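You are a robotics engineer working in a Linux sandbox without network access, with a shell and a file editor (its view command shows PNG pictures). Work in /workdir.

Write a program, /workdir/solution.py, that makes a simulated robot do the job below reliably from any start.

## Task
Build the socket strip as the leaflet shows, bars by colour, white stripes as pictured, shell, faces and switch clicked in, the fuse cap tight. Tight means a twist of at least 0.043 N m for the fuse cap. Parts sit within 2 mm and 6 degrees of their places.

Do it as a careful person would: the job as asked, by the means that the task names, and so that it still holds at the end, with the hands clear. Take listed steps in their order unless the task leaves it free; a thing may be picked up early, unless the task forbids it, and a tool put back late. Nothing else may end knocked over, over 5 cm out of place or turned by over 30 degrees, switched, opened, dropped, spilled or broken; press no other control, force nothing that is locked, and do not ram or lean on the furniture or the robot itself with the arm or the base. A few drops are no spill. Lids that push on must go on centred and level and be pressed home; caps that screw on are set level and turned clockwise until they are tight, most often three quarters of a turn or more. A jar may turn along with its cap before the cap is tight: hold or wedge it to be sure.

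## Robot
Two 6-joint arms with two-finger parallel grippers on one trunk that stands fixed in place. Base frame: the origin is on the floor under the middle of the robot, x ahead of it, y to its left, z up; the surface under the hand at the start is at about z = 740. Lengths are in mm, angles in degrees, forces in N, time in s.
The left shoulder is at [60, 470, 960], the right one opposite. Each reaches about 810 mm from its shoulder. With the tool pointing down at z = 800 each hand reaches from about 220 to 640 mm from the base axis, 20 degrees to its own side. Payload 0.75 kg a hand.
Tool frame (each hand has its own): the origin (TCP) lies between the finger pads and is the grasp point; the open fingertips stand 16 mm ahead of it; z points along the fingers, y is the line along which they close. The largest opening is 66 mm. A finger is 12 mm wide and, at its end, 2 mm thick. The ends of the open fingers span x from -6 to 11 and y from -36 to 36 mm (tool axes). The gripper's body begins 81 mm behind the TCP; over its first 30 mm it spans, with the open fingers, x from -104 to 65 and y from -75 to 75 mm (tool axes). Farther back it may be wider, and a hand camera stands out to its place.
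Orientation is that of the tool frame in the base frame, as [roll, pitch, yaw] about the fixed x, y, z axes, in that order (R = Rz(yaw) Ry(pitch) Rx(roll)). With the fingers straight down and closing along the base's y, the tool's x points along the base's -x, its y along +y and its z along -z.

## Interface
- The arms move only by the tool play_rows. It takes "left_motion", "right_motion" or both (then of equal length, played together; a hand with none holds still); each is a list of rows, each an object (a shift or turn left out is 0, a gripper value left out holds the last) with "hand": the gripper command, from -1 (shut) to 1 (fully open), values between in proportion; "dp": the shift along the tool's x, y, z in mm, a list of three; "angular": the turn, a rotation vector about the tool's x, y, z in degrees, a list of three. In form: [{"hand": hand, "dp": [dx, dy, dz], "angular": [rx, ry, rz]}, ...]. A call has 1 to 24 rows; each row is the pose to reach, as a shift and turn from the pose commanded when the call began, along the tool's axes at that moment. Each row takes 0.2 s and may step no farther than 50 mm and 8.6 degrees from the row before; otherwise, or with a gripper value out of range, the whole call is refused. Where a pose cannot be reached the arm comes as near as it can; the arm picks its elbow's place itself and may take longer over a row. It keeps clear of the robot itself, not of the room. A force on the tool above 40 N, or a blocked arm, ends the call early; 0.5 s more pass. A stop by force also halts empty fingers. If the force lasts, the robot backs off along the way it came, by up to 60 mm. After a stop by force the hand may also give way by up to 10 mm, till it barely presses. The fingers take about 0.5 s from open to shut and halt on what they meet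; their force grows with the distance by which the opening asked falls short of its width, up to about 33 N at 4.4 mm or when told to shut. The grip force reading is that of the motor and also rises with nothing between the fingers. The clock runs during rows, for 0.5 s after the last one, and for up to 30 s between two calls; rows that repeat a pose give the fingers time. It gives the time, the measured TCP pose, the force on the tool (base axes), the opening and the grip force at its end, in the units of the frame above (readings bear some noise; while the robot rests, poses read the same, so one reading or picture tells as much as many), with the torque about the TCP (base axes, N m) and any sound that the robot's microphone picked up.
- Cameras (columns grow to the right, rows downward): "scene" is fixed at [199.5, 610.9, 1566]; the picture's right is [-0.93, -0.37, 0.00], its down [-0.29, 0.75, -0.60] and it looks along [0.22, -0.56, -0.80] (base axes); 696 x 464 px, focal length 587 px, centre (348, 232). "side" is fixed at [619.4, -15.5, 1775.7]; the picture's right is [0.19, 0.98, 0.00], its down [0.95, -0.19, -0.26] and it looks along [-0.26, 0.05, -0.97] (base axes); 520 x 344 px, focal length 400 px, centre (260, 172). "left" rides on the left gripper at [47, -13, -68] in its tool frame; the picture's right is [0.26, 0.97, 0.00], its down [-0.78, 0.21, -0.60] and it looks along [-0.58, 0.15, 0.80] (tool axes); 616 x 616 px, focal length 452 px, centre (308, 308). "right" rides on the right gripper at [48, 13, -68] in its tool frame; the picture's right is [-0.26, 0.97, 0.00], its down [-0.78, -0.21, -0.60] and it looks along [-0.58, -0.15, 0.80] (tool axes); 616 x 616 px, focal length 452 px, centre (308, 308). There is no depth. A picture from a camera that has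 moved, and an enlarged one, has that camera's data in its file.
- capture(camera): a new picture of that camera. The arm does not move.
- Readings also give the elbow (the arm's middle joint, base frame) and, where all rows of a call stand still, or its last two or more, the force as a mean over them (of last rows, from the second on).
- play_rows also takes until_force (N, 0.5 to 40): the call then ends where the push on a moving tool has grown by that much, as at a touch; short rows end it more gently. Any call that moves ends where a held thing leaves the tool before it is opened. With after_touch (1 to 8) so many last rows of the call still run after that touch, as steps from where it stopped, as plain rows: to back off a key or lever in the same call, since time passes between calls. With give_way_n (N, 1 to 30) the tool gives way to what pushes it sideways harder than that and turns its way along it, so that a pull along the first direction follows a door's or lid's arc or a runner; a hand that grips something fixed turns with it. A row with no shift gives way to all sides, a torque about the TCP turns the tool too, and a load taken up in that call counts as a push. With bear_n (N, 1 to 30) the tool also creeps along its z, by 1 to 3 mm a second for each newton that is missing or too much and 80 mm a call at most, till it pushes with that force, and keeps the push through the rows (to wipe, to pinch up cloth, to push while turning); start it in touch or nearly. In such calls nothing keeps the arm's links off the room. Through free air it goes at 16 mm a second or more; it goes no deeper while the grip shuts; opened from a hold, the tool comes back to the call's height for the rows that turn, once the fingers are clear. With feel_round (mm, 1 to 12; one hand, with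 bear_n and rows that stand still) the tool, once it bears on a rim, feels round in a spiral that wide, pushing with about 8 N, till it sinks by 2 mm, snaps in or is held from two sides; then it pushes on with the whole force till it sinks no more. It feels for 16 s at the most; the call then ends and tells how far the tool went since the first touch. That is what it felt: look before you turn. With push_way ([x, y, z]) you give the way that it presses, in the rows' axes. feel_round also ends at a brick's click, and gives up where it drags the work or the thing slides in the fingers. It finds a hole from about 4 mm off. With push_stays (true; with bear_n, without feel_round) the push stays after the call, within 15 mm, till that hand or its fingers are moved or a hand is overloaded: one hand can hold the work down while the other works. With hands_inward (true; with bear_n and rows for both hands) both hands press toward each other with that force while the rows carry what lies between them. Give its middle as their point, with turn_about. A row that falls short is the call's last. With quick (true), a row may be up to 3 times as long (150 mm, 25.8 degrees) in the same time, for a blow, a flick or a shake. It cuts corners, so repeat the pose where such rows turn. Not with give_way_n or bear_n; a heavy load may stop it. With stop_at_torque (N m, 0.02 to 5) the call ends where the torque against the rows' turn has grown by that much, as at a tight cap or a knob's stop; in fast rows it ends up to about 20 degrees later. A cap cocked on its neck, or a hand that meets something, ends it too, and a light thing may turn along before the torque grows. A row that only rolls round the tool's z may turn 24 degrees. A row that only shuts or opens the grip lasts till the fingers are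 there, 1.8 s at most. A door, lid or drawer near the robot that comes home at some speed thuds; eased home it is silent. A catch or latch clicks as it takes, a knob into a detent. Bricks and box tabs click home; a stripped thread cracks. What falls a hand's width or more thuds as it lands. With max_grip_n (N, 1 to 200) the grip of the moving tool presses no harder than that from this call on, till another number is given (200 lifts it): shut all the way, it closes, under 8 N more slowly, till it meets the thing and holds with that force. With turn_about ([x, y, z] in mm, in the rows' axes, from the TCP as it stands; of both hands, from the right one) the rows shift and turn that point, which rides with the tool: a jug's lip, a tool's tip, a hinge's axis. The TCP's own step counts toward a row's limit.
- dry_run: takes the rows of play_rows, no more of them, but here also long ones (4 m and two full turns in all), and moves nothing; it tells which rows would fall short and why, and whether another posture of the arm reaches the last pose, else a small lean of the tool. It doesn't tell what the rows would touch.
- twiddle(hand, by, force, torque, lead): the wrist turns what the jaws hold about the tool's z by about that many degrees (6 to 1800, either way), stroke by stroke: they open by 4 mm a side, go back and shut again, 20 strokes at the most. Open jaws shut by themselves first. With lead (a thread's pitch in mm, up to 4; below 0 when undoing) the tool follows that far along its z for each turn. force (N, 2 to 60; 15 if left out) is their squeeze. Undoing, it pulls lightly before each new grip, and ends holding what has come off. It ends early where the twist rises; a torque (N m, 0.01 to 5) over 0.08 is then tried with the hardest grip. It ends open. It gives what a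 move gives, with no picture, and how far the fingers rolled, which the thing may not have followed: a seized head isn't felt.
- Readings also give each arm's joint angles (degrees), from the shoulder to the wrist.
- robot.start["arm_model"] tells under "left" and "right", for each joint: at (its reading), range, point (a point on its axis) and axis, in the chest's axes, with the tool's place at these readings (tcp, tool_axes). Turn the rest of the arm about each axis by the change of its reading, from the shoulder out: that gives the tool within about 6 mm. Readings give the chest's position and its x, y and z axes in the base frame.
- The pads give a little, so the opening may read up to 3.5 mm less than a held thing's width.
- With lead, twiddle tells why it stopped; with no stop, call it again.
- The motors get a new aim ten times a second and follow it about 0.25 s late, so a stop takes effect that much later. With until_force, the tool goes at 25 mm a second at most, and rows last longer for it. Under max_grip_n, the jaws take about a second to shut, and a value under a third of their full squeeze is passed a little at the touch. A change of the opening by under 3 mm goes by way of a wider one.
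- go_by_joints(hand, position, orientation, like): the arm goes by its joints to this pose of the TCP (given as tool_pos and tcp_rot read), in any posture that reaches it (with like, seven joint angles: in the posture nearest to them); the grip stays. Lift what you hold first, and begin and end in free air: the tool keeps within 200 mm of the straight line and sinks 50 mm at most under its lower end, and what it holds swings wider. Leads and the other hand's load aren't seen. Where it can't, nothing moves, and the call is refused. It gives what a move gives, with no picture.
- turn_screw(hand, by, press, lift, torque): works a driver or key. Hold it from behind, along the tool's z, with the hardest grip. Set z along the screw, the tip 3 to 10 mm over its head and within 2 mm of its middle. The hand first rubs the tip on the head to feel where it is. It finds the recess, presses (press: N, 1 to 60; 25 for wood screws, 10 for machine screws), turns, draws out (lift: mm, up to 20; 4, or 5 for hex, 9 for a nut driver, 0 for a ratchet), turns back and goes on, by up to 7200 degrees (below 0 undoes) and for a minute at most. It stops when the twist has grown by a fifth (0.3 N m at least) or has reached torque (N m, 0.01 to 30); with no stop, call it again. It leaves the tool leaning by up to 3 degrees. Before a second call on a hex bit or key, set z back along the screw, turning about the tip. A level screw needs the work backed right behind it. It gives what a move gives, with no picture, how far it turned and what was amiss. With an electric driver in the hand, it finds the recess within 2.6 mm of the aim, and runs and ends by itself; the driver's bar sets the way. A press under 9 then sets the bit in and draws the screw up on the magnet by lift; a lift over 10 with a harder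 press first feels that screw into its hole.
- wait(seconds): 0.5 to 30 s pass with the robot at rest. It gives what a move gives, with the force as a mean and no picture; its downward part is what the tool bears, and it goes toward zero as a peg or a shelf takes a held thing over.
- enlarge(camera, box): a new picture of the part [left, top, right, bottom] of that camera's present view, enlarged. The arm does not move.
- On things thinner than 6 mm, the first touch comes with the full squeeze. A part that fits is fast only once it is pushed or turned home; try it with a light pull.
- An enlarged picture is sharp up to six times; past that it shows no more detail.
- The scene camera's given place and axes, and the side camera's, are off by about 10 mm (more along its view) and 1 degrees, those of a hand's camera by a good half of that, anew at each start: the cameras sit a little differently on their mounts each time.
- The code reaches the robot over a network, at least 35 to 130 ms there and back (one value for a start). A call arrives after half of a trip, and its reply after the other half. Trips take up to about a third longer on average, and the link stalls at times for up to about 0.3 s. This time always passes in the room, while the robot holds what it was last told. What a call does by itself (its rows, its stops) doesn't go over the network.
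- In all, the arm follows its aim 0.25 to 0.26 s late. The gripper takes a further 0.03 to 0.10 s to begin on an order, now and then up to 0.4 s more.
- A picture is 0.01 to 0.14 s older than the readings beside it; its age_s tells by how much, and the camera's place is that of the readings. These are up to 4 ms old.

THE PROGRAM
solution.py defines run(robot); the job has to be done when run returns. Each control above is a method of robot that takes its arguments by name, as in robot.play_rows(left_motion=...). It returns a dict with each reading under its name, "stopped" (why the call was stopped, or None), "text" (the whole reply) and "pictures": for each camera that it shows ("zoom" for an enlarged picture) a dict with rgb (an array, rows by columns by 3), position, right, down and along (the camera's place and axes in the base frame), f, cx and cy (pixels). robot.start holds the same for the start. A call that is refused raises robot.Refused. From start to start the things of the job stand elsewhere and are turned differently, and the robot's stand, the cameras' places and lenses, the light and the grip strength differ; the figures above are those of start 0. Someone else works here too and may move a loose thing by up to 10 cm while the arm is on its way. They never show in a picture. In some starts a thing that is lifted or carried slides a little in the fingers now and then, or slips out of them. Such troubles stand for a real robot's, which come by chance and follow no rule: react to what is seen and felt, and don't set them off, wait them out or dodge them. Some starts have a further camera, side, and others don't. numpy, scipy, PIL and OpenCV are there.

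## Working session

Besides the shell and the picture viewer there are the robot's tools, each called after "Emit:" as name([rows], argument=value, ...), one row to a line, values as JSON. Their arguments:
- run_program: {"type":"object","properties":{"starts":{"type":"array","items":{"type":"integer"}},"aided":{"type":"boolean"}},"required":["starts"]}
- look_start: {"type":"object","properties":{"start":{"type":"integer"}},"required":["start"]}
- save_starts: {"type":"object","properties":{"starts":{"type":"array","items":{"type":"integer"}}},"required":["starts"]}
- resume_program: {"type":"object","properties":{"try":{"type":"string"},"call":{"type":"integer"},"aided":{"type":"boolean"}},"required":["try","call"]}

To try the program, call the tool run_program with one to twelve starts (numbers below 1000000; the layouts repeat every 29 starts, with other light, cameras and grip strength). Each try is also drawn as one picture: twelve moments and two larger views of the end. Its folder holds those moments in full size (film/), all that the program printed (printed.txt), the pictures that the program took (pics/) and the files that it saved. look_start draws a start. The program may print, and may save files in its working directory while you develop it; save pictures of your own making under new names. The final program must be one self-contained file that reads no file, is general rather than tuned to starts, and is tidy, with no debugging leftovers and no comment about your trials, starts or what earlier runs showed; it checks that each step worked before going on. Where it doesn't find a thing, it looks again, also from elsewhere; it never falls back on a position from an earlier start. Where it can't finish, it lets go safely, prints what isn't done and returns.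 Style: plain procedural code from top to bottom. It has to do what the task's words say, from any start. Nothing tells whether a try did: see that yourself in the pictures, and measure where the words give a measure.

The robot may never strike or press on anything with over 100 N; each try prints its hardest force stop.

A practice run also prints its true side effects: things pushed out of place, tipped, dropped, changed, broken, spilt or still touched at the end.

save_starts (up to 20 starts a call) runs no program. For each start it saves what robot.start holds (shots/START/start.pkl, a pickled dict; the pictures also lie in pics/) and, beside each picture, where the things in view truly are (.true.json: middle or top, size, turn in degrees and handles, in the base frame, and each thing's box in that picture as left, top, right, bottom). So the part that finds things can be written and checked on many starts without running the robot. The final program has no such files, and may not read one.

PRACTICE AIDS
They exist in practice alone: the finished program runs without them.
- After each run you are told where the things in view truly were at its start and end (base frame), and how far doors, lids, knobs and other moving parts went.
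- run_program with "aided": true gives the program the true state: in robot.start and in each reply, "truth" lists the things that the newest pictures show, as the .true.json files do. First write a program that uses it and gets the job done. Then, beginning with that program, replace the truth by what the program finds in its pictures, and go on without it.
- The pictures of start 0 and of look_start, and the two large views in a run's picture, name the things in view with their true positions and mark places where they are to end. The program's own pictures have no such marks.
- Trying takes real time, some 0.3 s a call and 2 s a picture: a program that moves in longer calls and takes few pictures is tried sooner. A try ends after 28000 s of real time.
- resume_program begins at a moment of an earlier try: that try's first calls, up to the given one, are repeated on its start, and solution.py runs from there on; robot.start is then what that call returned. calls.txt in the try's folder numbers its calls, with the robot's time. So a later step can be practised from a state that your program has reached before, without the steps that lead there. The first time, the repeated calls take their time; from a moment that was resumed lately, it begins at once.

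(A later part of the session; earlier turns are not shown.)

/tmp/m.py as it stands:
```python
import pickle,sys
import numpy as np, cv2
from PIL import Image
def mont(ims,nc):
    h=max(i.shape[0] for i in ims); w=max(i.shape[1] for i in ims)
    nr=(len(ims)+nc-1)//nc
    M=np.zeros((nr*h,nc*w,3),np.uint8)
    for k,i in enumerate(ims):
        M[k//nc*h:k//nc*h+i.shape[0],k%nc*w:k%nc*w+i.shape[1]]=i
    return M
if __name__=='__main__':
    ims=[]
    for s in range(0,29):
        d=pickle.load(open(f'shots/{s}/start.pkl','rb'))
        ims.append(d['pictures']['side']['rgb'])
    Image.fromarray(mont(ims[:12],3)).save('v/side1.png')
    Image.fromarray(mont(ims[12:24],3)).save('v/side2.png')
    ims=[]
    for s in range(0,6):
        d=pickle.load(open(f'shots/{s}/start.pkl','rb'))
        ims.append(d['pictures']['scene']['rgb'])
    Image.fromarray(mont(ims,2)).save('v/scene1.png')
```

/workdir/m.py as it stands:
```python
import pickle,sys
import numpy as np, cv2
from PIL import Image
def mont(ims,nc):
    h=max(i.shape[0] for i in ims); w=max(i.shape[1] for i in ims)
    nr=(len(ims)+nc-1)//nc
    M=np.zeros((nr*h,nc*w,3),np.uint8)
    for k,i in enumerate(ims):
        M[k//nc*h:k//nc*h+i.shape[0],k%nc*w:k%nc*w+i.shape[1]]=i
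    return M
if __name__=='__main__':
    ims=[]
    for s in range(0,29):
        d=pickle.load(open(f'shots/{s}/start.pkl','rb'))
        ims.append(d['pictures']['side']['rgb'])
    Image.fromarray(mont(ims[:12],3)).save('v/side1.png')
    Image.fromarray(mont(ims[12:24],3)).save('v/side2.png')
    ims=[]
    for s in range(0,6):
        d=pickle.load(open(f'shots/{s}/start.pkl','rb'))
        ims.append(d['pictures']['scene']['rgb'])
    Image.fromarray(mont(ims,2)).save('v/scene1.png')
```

```bash
cd /workdir; cat src/70_planning.py src/90_job.py
```

```text
# ---------------------------------------------------------------------------- planning


def all_round(z, width, cost=0):
    return [((0, 0, z), about(2, yaw) @ X, width, cost) for yaw in range(0, 180, 15)]


# The point between the pads, the closing axis, the part's width there, and a dislike.
GRIPS = {
    "lower": [((x, 0, 14), Y, 56, abs(x) / 30) for x in (0, -30, 30, -60, 60)],
    "strip": [((x, 0, 19), Y, 56, abs(x) / 30) for x in (0, -20, 20)],
    "upper": [((x, 0, 17), Y, 56, abs(x + 20) / 15) for x in (-20, 0, -40, -60, 20)],
    "bar": [((x, 0, 20), Y, 4.8, abs(x) / 25) for x in (0, -50, 50)],
    "inlet": [((8, 0, 20), Y, 26, 0.2), ((8, 0, 12), Y, 26, 0.5), ((0, 0, 20), X, 22, 0),
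              ((0, 0, 12), X, 22, 0.3), ((-3.5, 0, 21), Y, 34, 1), ((-3.5, 0, 12), Y, 34, 1)],
    "holder": all_round(35, 16) + all_round(25, 16, 0.3),
    "shutter": [((0, 0, 11), Y, 5, 0), ((0, 0, 11), X, 15, 0.5), ((0, 0, 1.5), X, 22, 1),
                ((0, 0, 1.5), Y, 16, 1)],
    "face": [((0, 0, 13), Y, 46, 0), ((0, 0, 13), X, 46, 0)],
    "fuse": all_round(29, 6),
    "switch": all_round(19, 22) + all_round(15.5, 22, 0.5) + all_round(4.5, 15.1, 0.5),
    "cap": all_round(11, 17.9) + all_round(7.5, 17.9, 0.3) + all_round(4, 17.9, 1),
}
# Grips askew, in which a part may turn. They only serve to bring it nearer.
ASKEW = 7
GRIPS["shutter"] += all_round(11.5, 16, ASKEW)
GRIPS["inlet"] += all_round(20, 37, ASKEW)
GRIPS["face"] += [((0, 0, 13), about(2, yaw) @ X, 53, ASKEW) for yaw in (15, 75, 105, 165)]
FOLD = {"lower": 1, "strip": 1, "upper": 1, "bar": 2, "inlet": 1, "holder": 4, "shutter": 2, "face": 1,
        "fuse": 24, "switch": 24, "cap": 24}
PICK_GAP, RELEASE_GAP = 4.0, 2.0
FIELD_LOW, FIELD_SIZE = np.array([150, -600]), np.array([700, 1200])


@lru_cache(None)
def grasps_of(kind):
    """All ways to hold a part: tool poses in its frame, widths, openings to come with, and costs."""
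    poses, widths, costs = [], [], []
    angles = np.arange(0, 360, 7.5)
    for point, axis, width, cost in GRIPS[kind]:
        for closing in (axis, -axis):
            R = np.c_[np.cross(closing, -Z), closing, -Z] @ about(1, angles)
            for depth in (5, 3, 1.5):
                poses.append(pose(point + R @ [-0.5 if kind == "cap" else -3.2, 0, depth - 16], R))
                widths.append(0 * angles + width)
                costs.append(0 * angles + cost + 0.3 * (5 - depth))
    poses, widths, costs = map(np.concatenate, (poses, widths, costs))
    free = np.ones(len(poses), bool)
    for back in np.arange(-1, 30, 1.5):
        rear, front, inner, _ = finger_section(widths + 1.5, max(back, 0))
        for side in (-1, 1):
            row = np.linspace(rear - 3, front + 3, 12)[:, None] * X + side * inner[:, None, None] * Y
            free &= ~inside(MODEL[kind]["shapes"], apply(poses, row + (16 - back) * Z)).any(1)
    openings = np.minimum(np.ptp(hull_of(kind) @ poses[:, :3, 1].T, axis=0) + 2 * PICK_GAP, 66)
    return dict(pose=poses[free], width=widths[free], opening=openings[free], cost=costs[free],
                release=widths[free] + 2 * RELEASE_GAP)


def field_cells(points):
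    cells = np.clip(np.round(points[..., :2] - FIELD_LOW).astype(int), 0, FIELD_SIZE - 1)
    return cells[..., 0], cells[..., 1]


def heights(without=()):
    """The height of everything on the table, widened by a little and by some more."""
    local = apply(inv(STATE["board"]), np.dstack([*np.indices(FIELD_SIZE) + FIELD_LOW[:, None, None],
                                                  np.zeros(FIELD_SIZE)]))
    beyond = (abs(local[..., :2]) - MODEL["board"]["high"][:2]).max(2)
    field = np.where(beyond < 0, BOARD_Z, TABLE_Z + 1.5).astype(np.float32)
    for name, thing in THING.items():
        if name not in without and thing["pose"] is not None:
            points = apply(thing["pose"], skin_of(thing["kind"]))
            np.maximum.at(field, field_cells(points), points[:, 2].astype(np.float32))
    return [cv2.dilate(field, cv2.getStructuringElement(cv2.MORPH_ELLIPSE, (size, size)))
            for size in (3, 9)]


def reach_cost(hand, poses):
    """How awkward the arm stands at these poses; infinite where it cannot come down to them."""
    q = joints_for(hand, poses)
    tilt = angle_between(poses[..., :3, 2], -Z)
    cost = (tilt / 30) ** 2 + np.maximum(50 - q[..., 2], 0) / 15 + np.maximum(abs(q[..., 5]) - 140, 0) / 30
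    good = within_range(q, 4) & within_range(joints_for(hand, moved(poses, 40 * Z))) & (tilt < 56)
    return np.where(good, cost, np.inf)


def room_cost(poses, widths, openings, fields):
    """How tight it is round the hand at these poses; infinite where it would do more than graze."""
    points = np.r_[HAND_POINTS, HAND_POINTS[:64]]
    gaps = np.where(np.arange(len(points)) < len(HAND_POINTS), openings[:, None], widths[:, None])
    gaps *= np.r_[HAND_SPREAD, HAND_SPREAD[:64]][:, 1]
    x, y, z = (poses[:, k, :3] @ points.T + poses[:, k, 1:2] * gaps + poses[:, k, 3:] for k in range(3))
    cells = (x - FIELD_LOW[0] + 0.5).astype(int) * FIELD_SIZE[1] + (y - FIELD_LOW[1] + 0.5).astype(int)
    z -= 0.05 * (16 - points[:, 2])
    near, far = ((z - field.take(cells, mode="clip")).min(1) for field in fields)
    cost = np.clip(2.5 - near, 0, 2) / 2 + np.clip(1 - far, 0, 3) / 2 + 4 * np.maximum(0.8 - near, 0)
    return np.where(near > -1.3, cost, np.inf)


def grasp_costs(hand, kind, places, stage, fields, chosen=True):
    """The cost of each grasp (columns) of the part at each of its places (rows)."""
    grasps, widths, openings = (grasps_of(kind)[key] for key in ("pose", "width", stage))
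    cost = np.full((len(places), len(grasps)), np.inf, np.float32)
    up = places[:, 2, :3]
    level = abs(up @ grasps[:, :3, 1].T) < (0.7 if len(places) == 1 else 0.4)
    i, j = np.nonzero((up @ grasps[:, :3, 2].T < -0.55) & level & chosen)
    poses = places[i] @ grasps[j]
    value = reach_cost(hand, poses) + (poses[:, 2, 1] / 0.35) ** 2
    for part in np.array_split(np.flatnonzero(np.isfinite(value)), len(value) // 500 + 1):
        value[part] += room_cost(poses[part], widths[j[part]], openings[j[part]], fields) if fields else 0
    cost[i, j] = value
    return cost


def alike_seats(kind, seat):
    return seat @ flat(0, 0, 0, np.arange(FOLD[kind]) * 360 / FOLD[kind])


def best_of(total, hand, places):
    i, j = np.unravel_index(total.argmin(), total.shape)
    return dict(cost=total[i, j], hand=hand, grasp=j, place=places[i])


def cheapest(plans):
    return min(plans, key=lambda plan: plan["cost"])


def pick_costs(hand, name, fields):
    thing = THING[name]
    cost = grasp_costs(hand, thing["kind"], thing["pose"][None], "opening", fields)[0]
    return cost + grasps_of(thing["kind"])["cost"] + 2.5 * thing.get("failed", {}).get(hand, 0)


def seat_costs(hand, kind, seats, fields):
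    """The cap needs an upright tool, since the wrist has to turn it."""
    grasps = grasps_of(kind)
    fitting = (grasps["cost"] < ASKEW) & ((grasps["pose"][:, 2, 2] < -0.999) | (kind != "cap"))
    return grasp_costs(hand, kind, THING["lower"]["pose"] @ seats, "release", fields, fitting)


def direct_plan(name, seat):
    """The best hand and grasp that take the part straight to its seat in the strip."""
    kind, fields = THING[name]["kind"], heights([name])
    seats = alike_seats(kind, seat)
    return cheapest(best_of(pick_costs(hand, name, fields) + seat_costs(hand, kind, seats, fields), hand, seats)
                    for hand in HANDS)


def free_room(fields):
    """For each cell, how far the bare board reaches round it."""
    return cv2.distanceTransform(np.uint8(fields[0] == BOARD_Z), cv2.DIST_L2, 5)


def stretch(hand, points):
    """How far the points lie beyond the easy reach of an upright tool."""
    return np.maximum(norm(points[..., :2] - shoulder(hand)[:2], axis=-1) - 560, 0) / 50


def free_spots(fields, radius):
    """Bare places on the board, for either hand and for both."""
    cells = np.mgrid[250:600:10, -350:350:10].reshape(2, -1).T
    room = free_room(fields)[field_cells(cells)] - radius
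    left, right = (stretch(hand, cells) for hand in HANDS)
    crowding = np.where(room > 9, np.maximum(35 - room, 0) / 20, np.inf)
    spots = []
    for cost in (left + right, 3 * left + right, left + 3 * right) * 2:
        if np.isfinite(crowding).any():
            spots.append(cells[(cost + crowding).argmin()])
            crowding[norm(cells - spots[-1], axis=1) < 45] = np.inf
    if not spots:
        raise Trouble("the board has no free place")
    return np.array(spots)


def resting(kind, down, spots):
    """The part on the board at these spots, turned every way, with this side of it downward."""
    R = about(2, np.arange(0, 360, 15)) @ swing(down, -Z)
    low = (hull_of(kind) @ R[0, 2]).min()
    p = np.c_[spots, np.full(len(spots), BOARD_Z - low)][:, None] - R @ MODEL[kind]["mid"] * [1, 1, 0]
    return pose(p, R).reshape(-1, 4, 4)


def tipping_angle(kind):
    skin = skin_of(kind)
    return np.degrees(np.arctan2(np.ptp(skin[skin[:, 2] < 1, :2], axis=0).min() / 2, skin[:, 2].mean()))


def ways_down(kind, down):
    """How a part may be let go: its lowest side, the way in which it then rests, and a dislike.

    The first way is upright. From a small lean it drops back upright; from its side it tumbles.
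    """
    tilt, side = angle_between(down, -Z), unit(down * [1, 1, 0] + 1e-6 * X)

    def leaning(angle, turn=0):
        return rotation(angle * np.cross(about(2, turn) @ side, Z)) @ -Z

    ways = [(-Z, 0, 0)]
    if tilt > 50:
        ways.append((down, 1, 0))
    ways += [(leaning(share * tipping_angle(kind)), 0, 8 * share) for share in (0.3, 0.6)
             if share * tipping_angle(kind) < tilt]
    return ways + [(leaning(angle, turn), None, angle / 4) for angle in (90, 105)
                   for turn in (0, 90, 180, 270) if angle < tilt - 25]


def stage_plan(name, seat):
    """The first move on the cheapest way to the seat that leads over other places on the board."""
    kind, fields = THING[name]["kind"], heights([name])
    down, dislike = -THING[name]["pose"][2, :3], grasps_of(kind)["cost"]
    spots = free_spots(fields, radius_of(name) if down[2] > -0.7 else norm(MODEL[kind]["high"][:2]))
    first = {hand: pick_costs(hand, name, fields) for hand in HANDS}
    onward = {hand: seat_costs(hand, kind, alike_seats(kind, seat), fields).min(0) for hand in HANDS}
    ways = ways_down(kind, down)
    places = np.array([resting(kind, lowest, spots) for lowest, _, _ in ways])
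    costs = {hand: np.array([grasp_costs(hand, kind, some, "opening", fields, np.isfinite(first[hand]) | (rests is not None))
                             for some, (_, rests, _) in zip(places, ways)]) for hand in HANDS}
    for _ in range(3):
        later = np.min([(costs[hand][:2] + dislike + onward[hand]).min(2) for hand in HANDS], 0)
        later = np.float32([extra + (np.zeros(places.shape[1]) if rests is None else later[rests]) for _, rests, extra in ways])
        via = {hand: (costs[hand] + later[..., None]).reshape(later.size, -1) for hand in HANDS}
        onward = {hand: np.minimum(onward[hand], via[hand].min(0) + 2) for hand in HANDS}
    return cheapest(best_of(via[hand] + np.float32(first[hand]), hand, places.reshape(-1, 4, 4)) for hand in HANDS)


def strip_plan(steps):
    """A place for the strip from which these steps are easier; its cost is the change in effort."""
    fields = heights(["lower"] + [name for name, thing in THING.items() if thing.get("seat") is not None])
    strip = THING["lower"]
    x, y, yaw = np.mgrid[270:540:10, -200:260:15, -180:180:15].reshape(3, -1)
    places = np.r_[strip["pose"][None], flat(x, y, BOARD_Z, yaw + yaw_of(strip["pose"]))]
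    room = free_room(fields)[field_cells(apply(places, spread(204, 15) * 102 * X))].min(1) - 28
    effort = np.where(room > 14, np.maximum(28 - room, 0) / 7, np.inf) + np.r_[0, abs(yaw) / 60]
    for name in steps:
        local = abs(apply(inv(places), middle_of(name))[:, :2]) - MODEL["lower"]["high"][:2]
        effort += np.maximum(radius_of(name) / 2 + 40 - norm(np.maximum(local, 0), axis=1), 0) / 4 * (name in LOOSE)
    effort[0] = 0
    for name, (seat, _) in steps.items():
        far = {hand: stretch(hand, (places @ seat)[:, :3, 3]) ** 2 for hand in HANDS}
        if name == "cap":
            far = {hand: 20 * far[hand] for hand in HANDS}
        effort += np.min([far[hand] + min(stretch(hand, middle_of(name)) ** 2 / 3, 3) for hand in HANDS], 0)
    best = np.argsort(effort)[:300]
    plans = []
    for hand in HANDS:
        first = pick_costs(hand, "lower", fields)
        total = grasp_costs(hand, strip["kind"], places[best], "release", fields, np.isfinite(first))
        plans.append(best_of((total + first) / 2 + (effort[best] - effort[0])[:, None], hand, places[best]))
    return cheapest(plans)




# ---------------------------------------------------------------------------- the job

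# For each part its seat in the lower shell, and how far above that it meets the seat's mouth.
INNER_STEPS = {
    **{colour + " bar": (flat(45, y, 3), 7) for colour, y in GROOVES_Y.items()},
    "inlet": (flat(-119, 0, 3), 19),
    "holder": (flat(FUSE_X, 0, 3), 7),
    "upper": (flat(0, 0, 17), 20.7),
}
OUTER_STEPS = {
    **{"shutter %d" % i: (flat(x, 0, 30.3), 2.7) for i, x in enumerate(SOCKETS_X, 1)},
    **{"face %d" % i: (flat(x, 0, 34), 6) for i, x in enumerate(SOCKETS_X, 1)},
    "fuse": (flat(FUSE_X, 0, 26), 22),
    "switch": (flat(SWITCH_X, 0, 28), 12),
    "cap": (flat(FUSE_X, 0, 48), 10),
}
COVERED = {"upper": (*SLEEVES, "inlet", "holder"), "cap": ("fuse",),
           **{"face %d" % i: ("shutter %d" % i,) for i in (1, 2, 3)}}


def mark_seated(name, seat):
    """From now on the part goes with the strip. The upper shell hides all but the holder."""
    THING[name].update(seat=seat, mishaps=STATE["mishaps"])
    set_pose("lower", THING["lower"]["pose"])
    if name == "upper":
        THING["lower"]["kind"] = "strip"
        for hidden in set(INNER_STEPS) - {"holder"}:
            del THING[hidden]


def discourage(name, plan):
    """Makes the grasp of this plan, and those like it, less welcome."""
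    turns = grasps_of(THING[name]["kind"])["pose"][:, :3, :3]
    alike = np.sum(turns * turns[plan["grasp"]], (1, 2)) > 2.7
    failed = THING[name].setdefault("failed", {})
    failed[plan["hand"]] = failed.get(plan["hand"], 0) + alike


def place_strip(steps, gain=3):
    """Moves the strip if these steps become that much easier by it."""
    for _ in range(3):
        plan = strip_plan(steps)
        say("strip plan", plan["cost"])
        try:
            return carry("lower", plan) if plan["cost"] < -gain else None
        except Trouble as trouble:
            print("Trying again:", trouble)
            STATE["mishaps"] += 1
            free_hands()
            find_flat("lower")


def advance(name, seat, entry):
    """Puts a part in, or makes the next move toward that. Gives its seat once it is home."""
    kind, plan = THING[name]["kind"], direct_plan(name, seat)
    say(name, "direct", plan["hand"], round(plan["cost"], 1), "t", STATE["reply"]["time_s"])
    staging = stage_plan(name, seat) if plan["cost"] > 6 and kind not in ("bar", "upper") else plan
    try:
        if staging["cost"] + 2 < plan["cost"]:
            plan = staging
            return carry(name, plan)
        if np.isinf(plan["cost"]):
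            return place_strip({name: (seat, entry)}, 0)
        pick(name, plan["hand"], plan["grasp"])
        insert(plan["hand"], plan["place"], entry)
        if kind in (*CLICKING, "cap") or looks_seated(name, plan["place"]):
            return plan["place"]
        raise Trouble("the %s is not home" % name)
    except Trouble:
        discourage(name, plan)
        raise


def put_in(name, seat, entry):
    """Takes a part to its seat, by way of other places if need be. After a mishap it is found anew."""
    lost = False
    for _ in range(14):
        try:
            home = recover(name, seat) if lost else advance(name, seat, entry)
            if home is not None:
                return mark_seated(name, home)
            lost = False
        except Trouble as trouble:
            print("Trying again:", trouble)
            if THING[name]["pose"] is None:
                raise
            lost = True
    raise Trouble("the %s could not be put in" % name)


def check_under(cover, steps):
    """Looks again at what this part will hide, if there was a mishap since that went in."""
    for name in COVERED.get(cover, ()):
        thing = THING[name]
        if thing["mishaps"] < STATE["mishaps"] and not looks_seated(name, thing["seat"]):
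            print("Trying again: the %s has left its seat" % name)
            seat, thing["seat"] = thing["seat"], None
            home = recover(name, seat)
            put_in(name, *steps[name]) if home is None else mark_seated(name, home)


def run(robot):
    begin(robot)
    open_steps = [*INNER_STEPS, *OUTER_STEPS]
    try:
        survey()
        checkpoint("survey")
        for steps in (INNER_STEPS, OUTER_STEPS):
            place_strip(steps)
            for name, (seat, entry) in steps.items():
                check_under(name, steps)
                put_in(name, seat, entry)
                open_steps.remove(name)
                checkpoint(name)
    except (Trouble, robot.Refused) as trouble:
        print("Stopped:", trouble)
    with suppress(Trouble, robot.Refused):
        free_hands()
        for hand in HANDS:
            park(hand)
    print("Not done: " + ", ".join(open_steps) if open_steps else "The socket strip is built.")
```

```bash
cd /workdir; cat src/80_handling.py; cat x.py; cat lg.sh
```

```text
# ---------------------------------------------------------------------------- handling


CLICKING = ("upper", "face", "switch")
TIGHT = 0.043  # N m


def middle_of(name):
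    return apply(THING[name]["pose"], MODEL[THING[name]["kind"]]["mid"])


def radius_of(name):
    model = MODEL[THING[name]["kind"]]
    return norm(model["high"] - model["low"]) / 2


def screens_for(name):
    """The things that may hide a part of this one."""
    held = [arm["held"] for arm in ARM.values()]
    return [(thing["kind"], thing["pose"]) for other, thing in THING.items()
            if other != name and thing["pose"] is not None
            and (other in held or norm(middle_of(other) - middle_of(name)) < radius_of(other) + radius_of(name) + 30)]


def set_pose(name, T):
    """Sets a thing's pose. What is seated in the lower shell goes with it."""
    THING[name]["pose"] = T
    for thing in THING.values():
        if thing.get("seat") is not None:
            thing["pose"] = THING["lower"]["pose"] @ thing["seat"]


def refit(name, views, prior, stages=WIDE, least=0.25, guesses=()):
    """Fits a known thing anew, from where it is thought to be. Tells whether it was seen."""
    thing = THING[name]
    model, screens = MODEL[thing["kind"]], screens_for(name)
    T, score, firmness = best_fit(views, model, [thing["pose"], *guesses], prior, stages=stages,
                                  screens=screens, expected=thing["pose"])
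    note(name, views[0], T, score, firmness)
    if score > least:
        set_pose(name, T)
    return score > least


def sees_strip(view):
    """Brings the strip's pose up to date. If it is not where it was, it is searched for."""
    if refit("lower", [view], belief([2, 2, 0.3], [0.2, 0.2, 0.5]), least=0.38):
        return True
    find_flat("lower")
    return False


def holds(hand):
    arm = ARM[hand]
    return bool(arm["held"]) and abs(arm["width"] - arm["held_width"]) < min(3, arm["held_width"] / 2)


def close_view(hand, name):
    return snap(hand, middle_of(name), max(radius_of(name) + 10, 45))


def fit_in_hand(hand, view, grip, across, upright, expected=None):
    """Fits the held part, which can only shift along the pads and turn about the closing axis."""
    T, name = view["tool"], ARM[hand]["held"]
    level = unit(np.cross(T[:3, 1], Z))
    axes = np.c_[level, T[:3, 1], np.cross(level, T[:3, 1])]
    prior = belief([across, 0.4, upright], [0.7, 3, 0.7], axes)
    U, score, _ = fit([view], MODEL[THING[name]["kind"]], T @ grip, prior, WIDE[:5],
                      expected=None if expected is None else T @ expected)
    return inv(T) @ U, score


def look_in_hand(hand):
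    """Makes sure that the part is still held, and finds how far it has slid or turned."""
    arm = ARM[hand]
    name, grip = arm["held"], arm["grip"]
    if not holds(hand):
        raise Trouble("the %s slipped from the fingers" % name)
    if not arm["watched"]:
        return
    view, hull = close_view(hand, name), hull_of(THING[name]["kind"])
    now, score = fit_in_hand(hand, view, grip, 0.3, 2)
    if score < 0.75 * arm["clearness"]:
        down = unit(-view["tool"][2, :3] * [1, 0, 1])
        guesses = [nudged(grip, np.r_[drop * down, 0, turn, 0], 13 * Z)
                   for drop in (-2, 0, 3, 6) for turn in range(-18, 19, 6)]
        slid, value = max((fit_in_hand(hand, view, guess, 0.3, 2) for guess in guesses), key=lambda pair: pair[1])
        if value > score + 0.12:
            now, score = slid, value
    change = norm(apply(now, hull) - apply(grip, hull), axis=1).max()
    say("   in hand", round(arm["clearness"], 2), round(score, 2), "change", change.round(1), (now @ inv(grip) @ [0, 0, 13, 1])[:3] - 13 * Z, turn_of(now @ inv(grip)))
    note(name, view, view["tool"] @ now, score, np.eye(6))
    if score < 0.4 * arm["clearness"]:
        raise Trouble("the %s does not sit in the fingers as it should" % name)
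    if change > 1:
        arm["grip"] = now
        THING[name]["pose"] = tool(hand) @ now


def rise(hand, height, grip=None):
    return follow(hand, straight(hand, tool(hand), moved(tool(hand), height * Z), 5), grip)


def take_hold(name, hand, index):
    arm, thing = ARM[hand], THING[name]
    grasp, width, opening, release, cost = (grasps_of(thing["kind"])[key][index]
                                            for key in ("pose", "width", "opening", "release", "cost"))
    bring(hand, moved(thing["pose"] @ grasp, 38 * Z))
    if not refit(name, [close_view(hand, name)], belief([3, 3, 0.4], [1, 1, 4]), least=0.2):
        raise Trouble("the %s is not where it was" % name)
    goal = thing["pose"] @ grasp
    depth = apply(thing["pose"], hull_of(thing["kind"]))[:, 2].max() - apply(goal, 16 * Z)[2]
    for _ in range(5):
        settle(hand, moved(goal, (depth + 5) * Z), 1.5, opening)
        follow(hand, straight(hand, tool(hand), goal, 2.5))
        if error_at(hand, goal)[2] > 1.3:
            follow(hand, straight(hand, tool(hand), moved(goal, -1.2 * Z), 2.5))
        error = error_at(hand, goal) @ goal[:3, :3]
        say("   at grasp", error)
        if abs(error[0]) < 2.5 and abs(error[1]) < 3 and -1.3 < error[2] < 3:
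            break
        rise(hand, depth + 5)
    else:
        raise Trouble("the fingers do not get round the %s" % name)
    set_grip(hand, 0)
    say("   closed", arm["width"], width, error_at(hand, goal))
    miss = error_at(hand, goal) @ goal[:3, :3] * [1, 0, 1]
    arm.update(held=name, grip=moved(inv(grasp), -miss), release=release, origin=thing["pose"],
               watched=cost < ASKEW, held_width=width - 1 if cost < ASKEW else min(arm["width"], width))
    if not holds(hand):
        arm["release"] = max(opening, arm["width"] + 4)
        let_go(hand)
        raise Trouble("the fingers did not close on the %s" % name)
    if arm["watched"]:
        view = close_view(hand, name)
        arm["grip"], arm["clearness"] = fit_in_hand(hand, view, arm["grip"], 2, 0.2)
        note(name, view, view["tool"] @ arm["grip"], arm["clearness"], np.eye(6))


def pick(name, hand, index):
    take_hold(name, hand, index)
    if not rise(hand, 30) or not holds(hand):
        raise Trouble("the %s slipped from the fingers" % name)


def let_go(hand):
    relax(hand)
    ARM[hand]["held"] = None
    set_grip(hand, ARM[hand]["release"])
    rise(hand, 35)
    set_grip(hand, 66)


def dive(hand, place, height):
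    """Lifts the held part a little and lowers it to this height over the place.

    A bar dips one end into its groove, slides to the groove's end and is laid down from there.
    """
    poses = [moved(place, (height + 9) * Z), moved(place, height * Z)]
    if THING[ARM[hand]["held"]]["kind"] == "bar":
        lean = pose(-75 * X, about(1, -3)) @ pose(75 * X)
        poses = [place @ pose([x, 0, z]) @ lean for x, z in ((2.5, 11), (2.5, 2), (-1.5, 1.5))]
        poses.append(place @ pose([-0.7, 0, -2]))
    poses = [T @ inv(ARM[hand]["grip"]) for T in poses]
    path = straight(hand, tool(hand), poses[0], 10)
    path.append(path[-1])
    for start, end in zip(poses, poses[1:]):
        path += straight(hand, start, end, 2)
    follow(hand, path)


def lower_in(hand, place, entry, tries=8):
    """Lowers the held part into its seat with light touches. Tells whether it went in.

    Where it catches, it is lifted and tried at the likeliest place that has not yet failed.
    """
    grip, kind = ARM[hand]["grip"], THING[ARM[hand]["held"]]["kind"]
    goal, point = place @ inv(grip), apply(grip, np.array([FUSE_X, 0, 10]) * (kind == "upper"))
    offsets = np.dstack([*np.mgrid[-3:3.1:0.2, -3:3.1:0.2], np.zeros((31, 31))])
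    odds = np.exp(-0.5 * np.sum((offsets @ goal[:3, :2] / [1.0, 0.7]) ** 2, 2))
    home = {"upper": 5, "face": 3.0, "switch": 3.5, "fuse": 5, "cap": 3.5}.get(kind, 1.0)
    follow(hand, straight(hand, tool(hand), moved(goal, (entry + 30) * Z), 15))
    settle(hand, moved(goal, (entry + 3) * Z), 1.0, point=point)
    drift, level = np.zeros(3), entry
    for _ in range(tries):
        target = offsets.reshape(-1, 3)[ndimage.gaussian_filter(odds, 3).argmax()]
        dive(hand, moved(place, target - drift), level - 4.5)
        error = error_at(hand, goal, point)
        say("   peck", target @ place[:3, :3], error @ place[:3, :3], force(hand))
        while home < error[2] < level - 2.5 and kind != "bar":
            level = error[2]
            follow(hand, straight(hand, tool(hand), moved(goal, target - drift + max(level - 5, -3) * Z), 2))
            error = error_at(hand, goal, point)
            say("      on", error @ place[:3, :3], force(hand))
        if not holds(hand):
            raise Trouble("the %s slipped from the fingers" % ARM[hand]["held"])
        if error[2] <= home or STATE["clicks"]:
            return True
        level = min(error[2] + 1, entry)
        odds *= 1 - 0.6 * np.exp(-np.sum((offsets - error)[..., :2] ** 2, 2) / 0.8)
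        drift += 0.3 * (error - target) * [1, 1, 0]
    return False


def click_home(hand):
    """Presses the held part down, harder and harder, and tells whether its catch was heard.

    In between it is turned to and fro a little, so that an end that rests on the rim drops in.
    """
    for newtons in (8, 14, 20):
        if not STATE["clicks"]:
            press(hand, 16 * Z, newtons)
            say("   press", newtons, tool(hand)[:3, 3], force(hand))
        if not STATE["clicks"] and newtons < 20:
            middle, T = ARM[hand]["aim"], tool(hand)
            turns = 1.8 * np.sin(np.radians(np.arange(20, 361, 20)))
            swung = joints_for(hand, pose(T[:3, 3], about(2, turns) @ T[:3, :3])) - ARM[hand]["q"]
            play(hand, middle + swung)
            say("   swung", tool(hand)[:3, 3], force(hand))
    return STATE["clicks"] > 0


def twist(hand, readings):
    """The torque against the wrist's clockwise turn, as the mean of some readings."""
    replies = [rest() for _ in range(readings)]
    return -np.mean([read_pose(reply, hand)[:3, 2] @ reply[hand + "_wrist_torque"] for reply in replies])


def screw_down(hand, place):
    """Turns the cap stroke by stroke until the twist has risen. Tells whether it did.

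    The grip is so light that the fingers slip on the tight cap and spare its thread.
    """
    clockwise, idle = -SIDE[hand] * np.eye(6)[5], []
    ARM[hand]["held"] = None
    q = joints_for(hand, downward(place[:3, 3] + 22 * Z))
    q[5] = -120 * clockwise[5]
    goal = true_pose(hand, q)
    for stroke in range(8):
        relax(hand)
        set_grip(hand, 27)
        follow(hand, [joints_for(hand, moved(goal, 3 * Z))])
        settle(hand, goal, 1.0)
        set_grip(hand, 0, max_grip_n=20)
        if abs(ARM[hand]["width"] - ARM[hand]["held_width"]) > 3:
            return False
        follow(hand, straight(hand, tool(hand), moved(goal, -(2.5 + stroke / 4) * Z), 2))
        for _ in range(6):
            play(hand, ARM[hand]["aim"] + np.arange(8, 41, 8)[:, None] * clockwise)
            now = twist(hand, 2)
            say("   twist", stroke, round(1000 * now), error_at(hand, goal), force(hand), ARM[hand]["width"])
            if len(idle) > 3 and now > np.median(idle) + 0.035:
                extra = twist(hand, 10) - np.median(idle)
                say("   extra", round(1000 * extra))
                if extra > TIGHT + 0.015:
                    return True
            idle.append(now)
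    return False


def stand_off(hand, seat, entry):
    """A pose near the seat from which the strip shows best past the fingers and the part."""
    arm, strip = ARM[hand], THING["lower"]
    kind, place = THING[arm["held"]]["kind"], strip["pose"] @ seat
    view, options = snap_blank(hand), []
    for shift in [0 * X] + [far * about(2, a)[:, 0] for a in range(0, 360, 30) for far in (50, 100)]:
        T = moved(place @ inv(arm["grip"]), shift + (entry + 50) * Z)
        if within_range(joints_for(hand, T), 2):
            view["camera"] = T @ mount(hand)
            P, _, normal, W = edges_in_view(view, MODEL[strip["kind"]], strip["pose"], [(kind, T @ arm["grip"])])
            J = pixel_slopes(view, P, normal, place[:3, 3])[:, [0, 1, 5]] / [1, 1, radius_of(arm["held"]) / 57]
            doubt = np.sqrt(np.trace(inv(J.T @ (J * W[:, None]) + 0.01 * np.eye(3))))
            options.append((doubt + norm(shift) / 4000 + 0.3 / np.sqrt(W.sum() + 1), T))
    if not options:
        raise OutOfReach("the seat of the %s is out of reach" % arm["held"])
    return min(options, key=lambda option: option[0])[1]


def set_down(hand, place):
    """Puts the held thing on the table; a bar or the fuse goes back into its stand."""
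    arm = ARM[hand]
    name = arm["held"]
    bring(hand, moved(place @ inv(arm["grip"]), 45 * Z))
    look_in_hand(hand)
    goal = place @ inv(arm["grip"])
    if THING[name]["kind"] in ("bar", "fuse") and place[2, 2] > 0.9:
        STATE["clicks"] = 0
        lower_in(hand, place, 7 if name in SLEEVES else 11)
    else:
        settle(hand, moved(goal, 5 * Z), 2)
        follow(hand, straight(hand, tool(hand), moved(goal, -1.5 * Z), 2.5))
    set_pose(name, place)
    let_go(hand)


def carry(name, plan):
    """Moves a thing to another place on the board, and looks how it has come to lie."""
    say("carry", name, plan["hand"], round(plan["cost"], 1), plan["place"][:3, 3], yaw_of(plan["place"]).round(), "tilt", angle_between(plan["place"][2, :3], Z).round())
    pick(name, plan["hand"], plan["grasp"])
    set_down(plan["hand"], plan["place"])
    if name == "lower":
        sees_strip(snap(plan["hand"]))
    elif plan["place"][2, 2] < 0.999 or not ARM[plan["hand"]]["watched"]:
        find_again(name)


def insert(hand, seat, entry):
    """Puts the held part into its seat, clicks it in if it has a catch, and lets go."""
    arm = ARM[hand]
    name, STATE["clicks"] = arm["held"], 0
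    for _ in range(5):
        bring(hand, stand_off(hand, seat, entry))
        look_in_hand(hand)
        if not sees_strip(snap(hand)):
            continue
        place = THING["lower"]["pose"] @ seat
        if not within_range(joints_for(hand, place @ inv(arm["grip"])), 1):
            break
        if lower_in(hand, place, entry) and (THING[name]["kind"] not in CLICKING or click_home(hand)):
            THING[name]["pose"] = place
            tight = name != "cap" or screw_down(hand, place)
            let_go(hand)
            if not tight:
                raise Trouble("the cap is not tight")
            return
        rise(hand, entry + 15)
    raise Trouble("the %s does not go in" % name)


def seat_views(name, seat, count):
    """Close views of a seat from several sides, each tied to the strip as it shows in it."""
    strip, views = THING["lower"], []
    for _ in range(count + 2):
        point = apply(strip["pose"] @ seat, MODEL[THING[name]["kind"]]["mid"])
        across = strip["pose"][:3, 1] * (-1) ** len(views)
        view = look_at(point, radius_of(name) + 45, Z + 0.5 * across, unlike=views, distance=210)
        if sees_strip(view):
            view["over strip"] = inv(strip["pose"]) @ view["camera"]
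            views.append(view)
        if len(views) == count:
            break
    return [dict(view, camera=strip["pose"] @ view["over strip"]) for view in views]


def find_at_seat(name, seat):
    """Looks for the part in or over its seat. Gives the height of its highest corner over its place."""
    thing, views = THING[name], seat_views(name, seat, 2)
    kind, place = thing["kind"], THING["lower"]["pose"] @ seat
    thing["pose"], hull, found = place, hull_of(kind), []
    tips = np.degrees(3 / np.ptp(hull, axis=0)[1::-1].clip(15))
    steps = [(0, 0, z, 0, 0, 0) for z in (0, 3, 6, 9)]
    steps += [np.r_[0, 0, 1.5, tips * way, 0] for way in ((1, 0), (-1, 0), (0, 1), (0, -1))]
    for step in steps:
        guess = place @ nudged(np.eye(4), np.array(step), np.zeros(3))
        T, score, _ = fit(views, MODEL[kind], guess, belief(1.5, 3), NARROW, screens_for(name))
        match = np.mean([colour_match(view, kind, paint_of(name), T) for view in views])
        found.append((score + match - 0.02 * bool(found), T))
    value, T = max(found, key=lambda pair: pair[0])
    gap = (apply(T, hull) - apply(place, hull))[:, 2].max()
    for view in views:
        note(name, view, T, value, np.eye(6))
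    say("   gap", np.round([100 * v for v, _ in found]), gap.round(1))
    if value < 0.22:
        return np.inf
    thing["pose"] = T
    return gap


def looks_seated(name, seat):
    return any(find_at_seat(name, seat) < 1.6 for _ in range(2))


def free_hands():
    """Puts back what a hand still holds, and lifts the hands clear."""
    rest()
    for hand in HANDS:
        arm = ARM[hand]
        for _ in range(3):
            if holds(hand):
                with suppress(Trouble):
                    set_down(hand, arm["origin"])
                arm["watched"] = False
        if tool(hand)[2, 3] < BOARD_Z + 90:
            arm["release"] = arm["width"] + 4
            let_go(hand)
        arm["held"] = None


def fasten_in_place(name, seat):
    """Clicks in or tightens a part that lies in its seat, without lifting it."""
    fields, STATE["clicks"] = heights([name]), 0
    plan = cheapest(best_of(pick_costs(hand, name, fields) + seat_costs(hand, THING[name]["kind"], seat[None], fields),
                            hand, [seat]) for hand in HANDS)
    if np.isinf(plan["cost"]):
        return False
    hand = plan["hand"]
    take_hold(name, hand, plan["grasp"])
    fast = screw_down(hand, THING["lower"]["pose"] @ seat) if name == "cap" else click_home(hand)
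    let_go(hand)
    return fast or (name != "cap" and find_at_seat(name, seat) < 1.0)


def recover(name, seat):
    """Frees the hands and finds the part anew. Gives its seat if it has got home after all."""
    free_hands()
    STATE["mishaps"] += 1
    kind, strip = THING[name]["kind"], THING["lower"]["pose"]
    seat = min(alike_seats(kind, seat), key=lambda T: norm(turn_of(strip @ T @ inv(THING[name]["pose"]))))
    if norm((apply(strip @ seat, MODEL[kind]["mid"]) - middle_of(name))[:2]) < 15:
        gap = find_at_seat(name, seat)
        if kind in (*CLICKING, "cap") and gap < 5:
            return seat if fasten_in_place(name, seat) else None
        if np.isfinite(gap):
            return seat if gap < 1.6 else None
    find_again(name)
# development helpers
import sys; sys.path.insert(0,'/workdir')
from main import *
import main, pickle, time
np.set_printoptions(precision=1,suppress=True,linewidth=200)
N=[0]
import builtins
def log(*a): builtins.print(*a,file=open('log.txt','a'))
def note(name,view,T,score,firmness):
    try: note_(name,view,T,score,firmness)
    except Exception as e: log('note failed',name,score,e)
def note_(name,view,T,score,firmness):
    th=THING[name]; m=MODEL[th['kind']]; before=T if th['pose'] is None else th['pose']; im=view['rgb'].copy()
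    for u in edges_in_view(view,m,T,screens_for(name) if th["pose"] is not None else ())[1]: cv2.circle(im,(int(u[0]*8),int(u[1]*8)),5,(255,0,255),-1,cv2.LINE_AA,3)
    N[0]+=1; cv2.imwrite(f'n{N[0]:03d}_{name}.jpg'.replace(' ','_'),im[...,::-1])
    if False:
        h=view['hand']; pickle.dump(dict(name=name,kind=th['kind'],T=T,before=before,jpg=cv2.imencode('.jpg',view['rgb'],[1,95])[1],view={k:view[k] for k in('hand','f','width','centre','q')},arm={k:ARM[h][k] for k in('errors','given_mount','white')}),open(f'h{N[0]:03d}.pkl','wb'))
    sd=np.sqrt(np.diag(inv(firmness+belief(50,50))))
    log(f'  [{N[0]}] {sys._getframe(3).f_code.co_name} {name} {score:.2f}',apply(T,m['mid'])-apply(before,m['mid']),turn_of(T@inv(before)),'sd',sd[:3])
main.say=log
def both(*a): log(*a); builtins.print(*a)
main.print=both
main.note=note
KIND={'lower shell':'lower','upper shell':'upper','power inlet':'inlet','fuse holder':'holder','ceramic fuse':'fuse','safety shutter':'shutter','switch button':'switch','fuse cap':'cap','socket face':'face'}
def from_truth(TR,L):
    tl=[t for t in TR if t['name']=='lower shell'][0]
    W=L['lower']@inv(flat(*tl['centre'][:2],751,tl['yaw'])); STATE['board']=L['board']; STATE['W']=W
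    for t in TR:
        kind='bar' if 'bar' in t['name'] else KIND.get(t['name'])
        if not kind: continue
        name=t['name'].split()[0]+' bar' if kind=='bar' else kind
        if kind in('shutter','face'): name+=' %d'%sum(x['kind']==kind for x in THING.values())
        THING[name]=dict(kind=kind,pose=L.get(kind,W@flat(*t['centre'][:2],t['foot_top_z'][0],t['yaw'])),tilt=t['tilt'])
    THING['rack']=dict(kind='rack',pose=moved(THING['green bar']['pose'],-2*Z)); THING['block']=dict(kind='block',pose=moved(THING['fuse']['pose'],-2*Z))
def dump(tag):
    pickle.dump((ARM,THING,{k:v for k,v in STATE.items() if k not in('robot','reply','lens')}),open(f'state_{tag}.pkl','wb')); log('dump',tag,'t',STATE['reply']['time_s'])
def restore(robot,path):
    a,t,s=pickle.load(open(path,'rb')); ARM.update(a); THING.update(t); STATE.update(s); STATE['robot']=robot; take_in(robot.start)
SEAT={**{c+' bar':(flat(45,y,3),7) for c,y in GROOVES_Y.items()},'inlet':(flat(-118.6,0,3),19),'holder':(flat(-82,0,3),7),'upper':(flat(0,0,16),21.7),**{f'shutter {i}':(flat(u,0,29.3),2.7) for i,u in enumerate(SOCKETS_X)},**{f'face {i}':(flat(u,0,32),7) for i,u in enumerate(SOCKETS_X)},'fuse':(flat(-82,0,24),24),'switch':(flat(-52,0,27),12),'cap':(flat(-82,0,44),4)}
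def force(h): return np.array(STATE['reply'][h+'_wrist_force'])
def sound(): return [l for l in STATE['reply']['text'].split('\n') if 'sound' in l.lower() or 'click' in l.lower()]
def tell(robot,h,names):
    r=robot.capture(camera='scene'); W=STATE['W']
    lo=[t for t in r['truth'] if t['name']=='lower shell']
    for t in r['truth']:
        if any(n in t['name'] for n in names): print('   truth',t['name'],t['centre'],t['yaw'],t['tilt'],t.get('foot_top_z'))
LOG=[]
_play=main.play
def play(hand,aims,grip=None,**o):
    r=_play(hand,aims,grip,**o)
    LOG.append(dict(hand=hand,aim=np.array(aims[-1]),q=ARM[hand]['q'].copy(),F=np.array(r[hand+'_wrist_force']),M=np.array(r[hand+'_wrist_torque']),stopped=r['stopped'],o=o))
    s=short(r)
    if s: log('      *',s)
    return r
main.play=play
def short(r): return ' | '.join(l for l in r['text'].split('\n') if l and not any(l.startswith(k) for k in('left_','right_','chest','time_s','left joints','right joints','stops so far')))[:260]
main.force=force; main.checkpoint=dump


def report(TR):
    tl=[t for t in TR if t['name']=='lower shell'][0]; W=STATE['W']=THING['lower']['pose']@inv(flat(*tl['centre'][:2],751,tl['yaw'])); o=[]
    for n,th in THING.items():
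        c=[t for t in TR if (n.split()[0] in t['name'] and 'bar' in t['name'] if th['kind']=='bar' else KIND.get(t['name'])==th['kind'])]
        if not c or th['pose'] is None: continue
        t=min(c,key=lambda t:norm(apply(W,np.array(t['centre']))-middle_of(n))); e=norm(apply(W,np.array(t['centre']))-middle_of(n)); per=360/FOLD[th['kind']]
        dy=(yaw_of(inv(W)@th['pose'])-t['yaw']+per/2)%per-per/2 if per>20 and t['tilt']<60 else 0; dt=angle_between(th['pose'][:3,2],Z)-t['tilt']
        if e>3 or abs(dy)>4 or abs(dt)>4: o.append(f'{n} e{e:.0f} yaw{dy:.0f} tilt{dt:.0f}')
    print('REPORT',o,'t',STATE['reply']['time_s'],'cpu',round(time.process_time()))

def run(robot):
    import traceback
    try: main.run(robot)
    except Exception as e:
        log(traceback.format_exc()); builtins.print('EXC',repr(e)[:150])
        try: dump('exc')
        except Exception: pass
def quiet(*a):
    log(*a)
    if a[0].startswith(('Not done','The socket')): builtins.print(a[0][:40])
main.print=quiet
#!/bin/sh
# short digest of logs
for d in "$@"; do echo "== $d"; grep -E "Trying again|Stopped|^carry|Not done|is built|Error|calibrated|\* " runs/$d/log.txt | grep -v -E "heard: snap$|meet the robot|gripper" | cut -c1-${W:-150} | uniq | head -${N:-30}; done
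```

```bash
cd /workdir; ls runs/034_start30 | head -30; grep -n "fuse" runs/034_start30/log.txt | head; grep -h "find_fuse" runs/*/log.txt | head -30; cat ov.py; python ov.py 034_start30 600 3 2>&1 | tail -2
```

```text
calls.txt
film
film.png
log.txt
n001_rack.jpg
n002_block.jpg
n003_fuse.jpg
n004_switch.jpg
n005_shutter_1.jpg
n006_shutter_2.jpg
n007_shutter_3.jpg
n008_face_1.jpg
n009_face_2.jpg
n010_face_3.jpg
n011_holder.jpg
n012_inlet.jpg
n013_cap.jpg
n014_rack.jpg
n015_block.jpg
n016_fuse.jpg
n017_rack.jpg
n018_block.jpg
n019_fuse.jpg
pics
printed.txt
solution.py
9:  [3] find_stands fuse 0.26 [0. 0. 0.] [-0.  0. -0.] sd [1. 1. 1.]
32:  [16] find_stands fuse 0.29 [0. 0. 0.] [ 0. -0.  0.] sd [1. 1. 1.]
35:  [19] find_stands fuse 0.28 [0. 0. 0.] [ 0. -0.  0.] sd [1. 1. 1.]
36:Stopped: not found: fuse
37:Not done: brown bar, green bar, blue bar, inlet, holder, upper, shutter 1, shutter 2, shutter 3, face 1, face 2, face 3, fuse, switch, cap
import sys,glob,cv2
from m import mont
run=sys.argv[1]; ids=[int(a) for a in sys.argv[3:]]; size=int(sys.argv[2])
ims=[]
for i in ids:
    f=glob.glob(f'runs/{run}/n{i:03d}_*.jpg')[0]; im=cv2.resize(cv2.imread(f),(size,size),interpolation=cv2.INTER_AREA)
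    cv2.putText(im,f.split('/')[-1][1:-4],(3,14),0,.5,(0,255,255),1,cv2.LINE_AA); ims.append(im)
cv2.imwrite('v/a.png',mont(ims,max(1,1600//size)))
```

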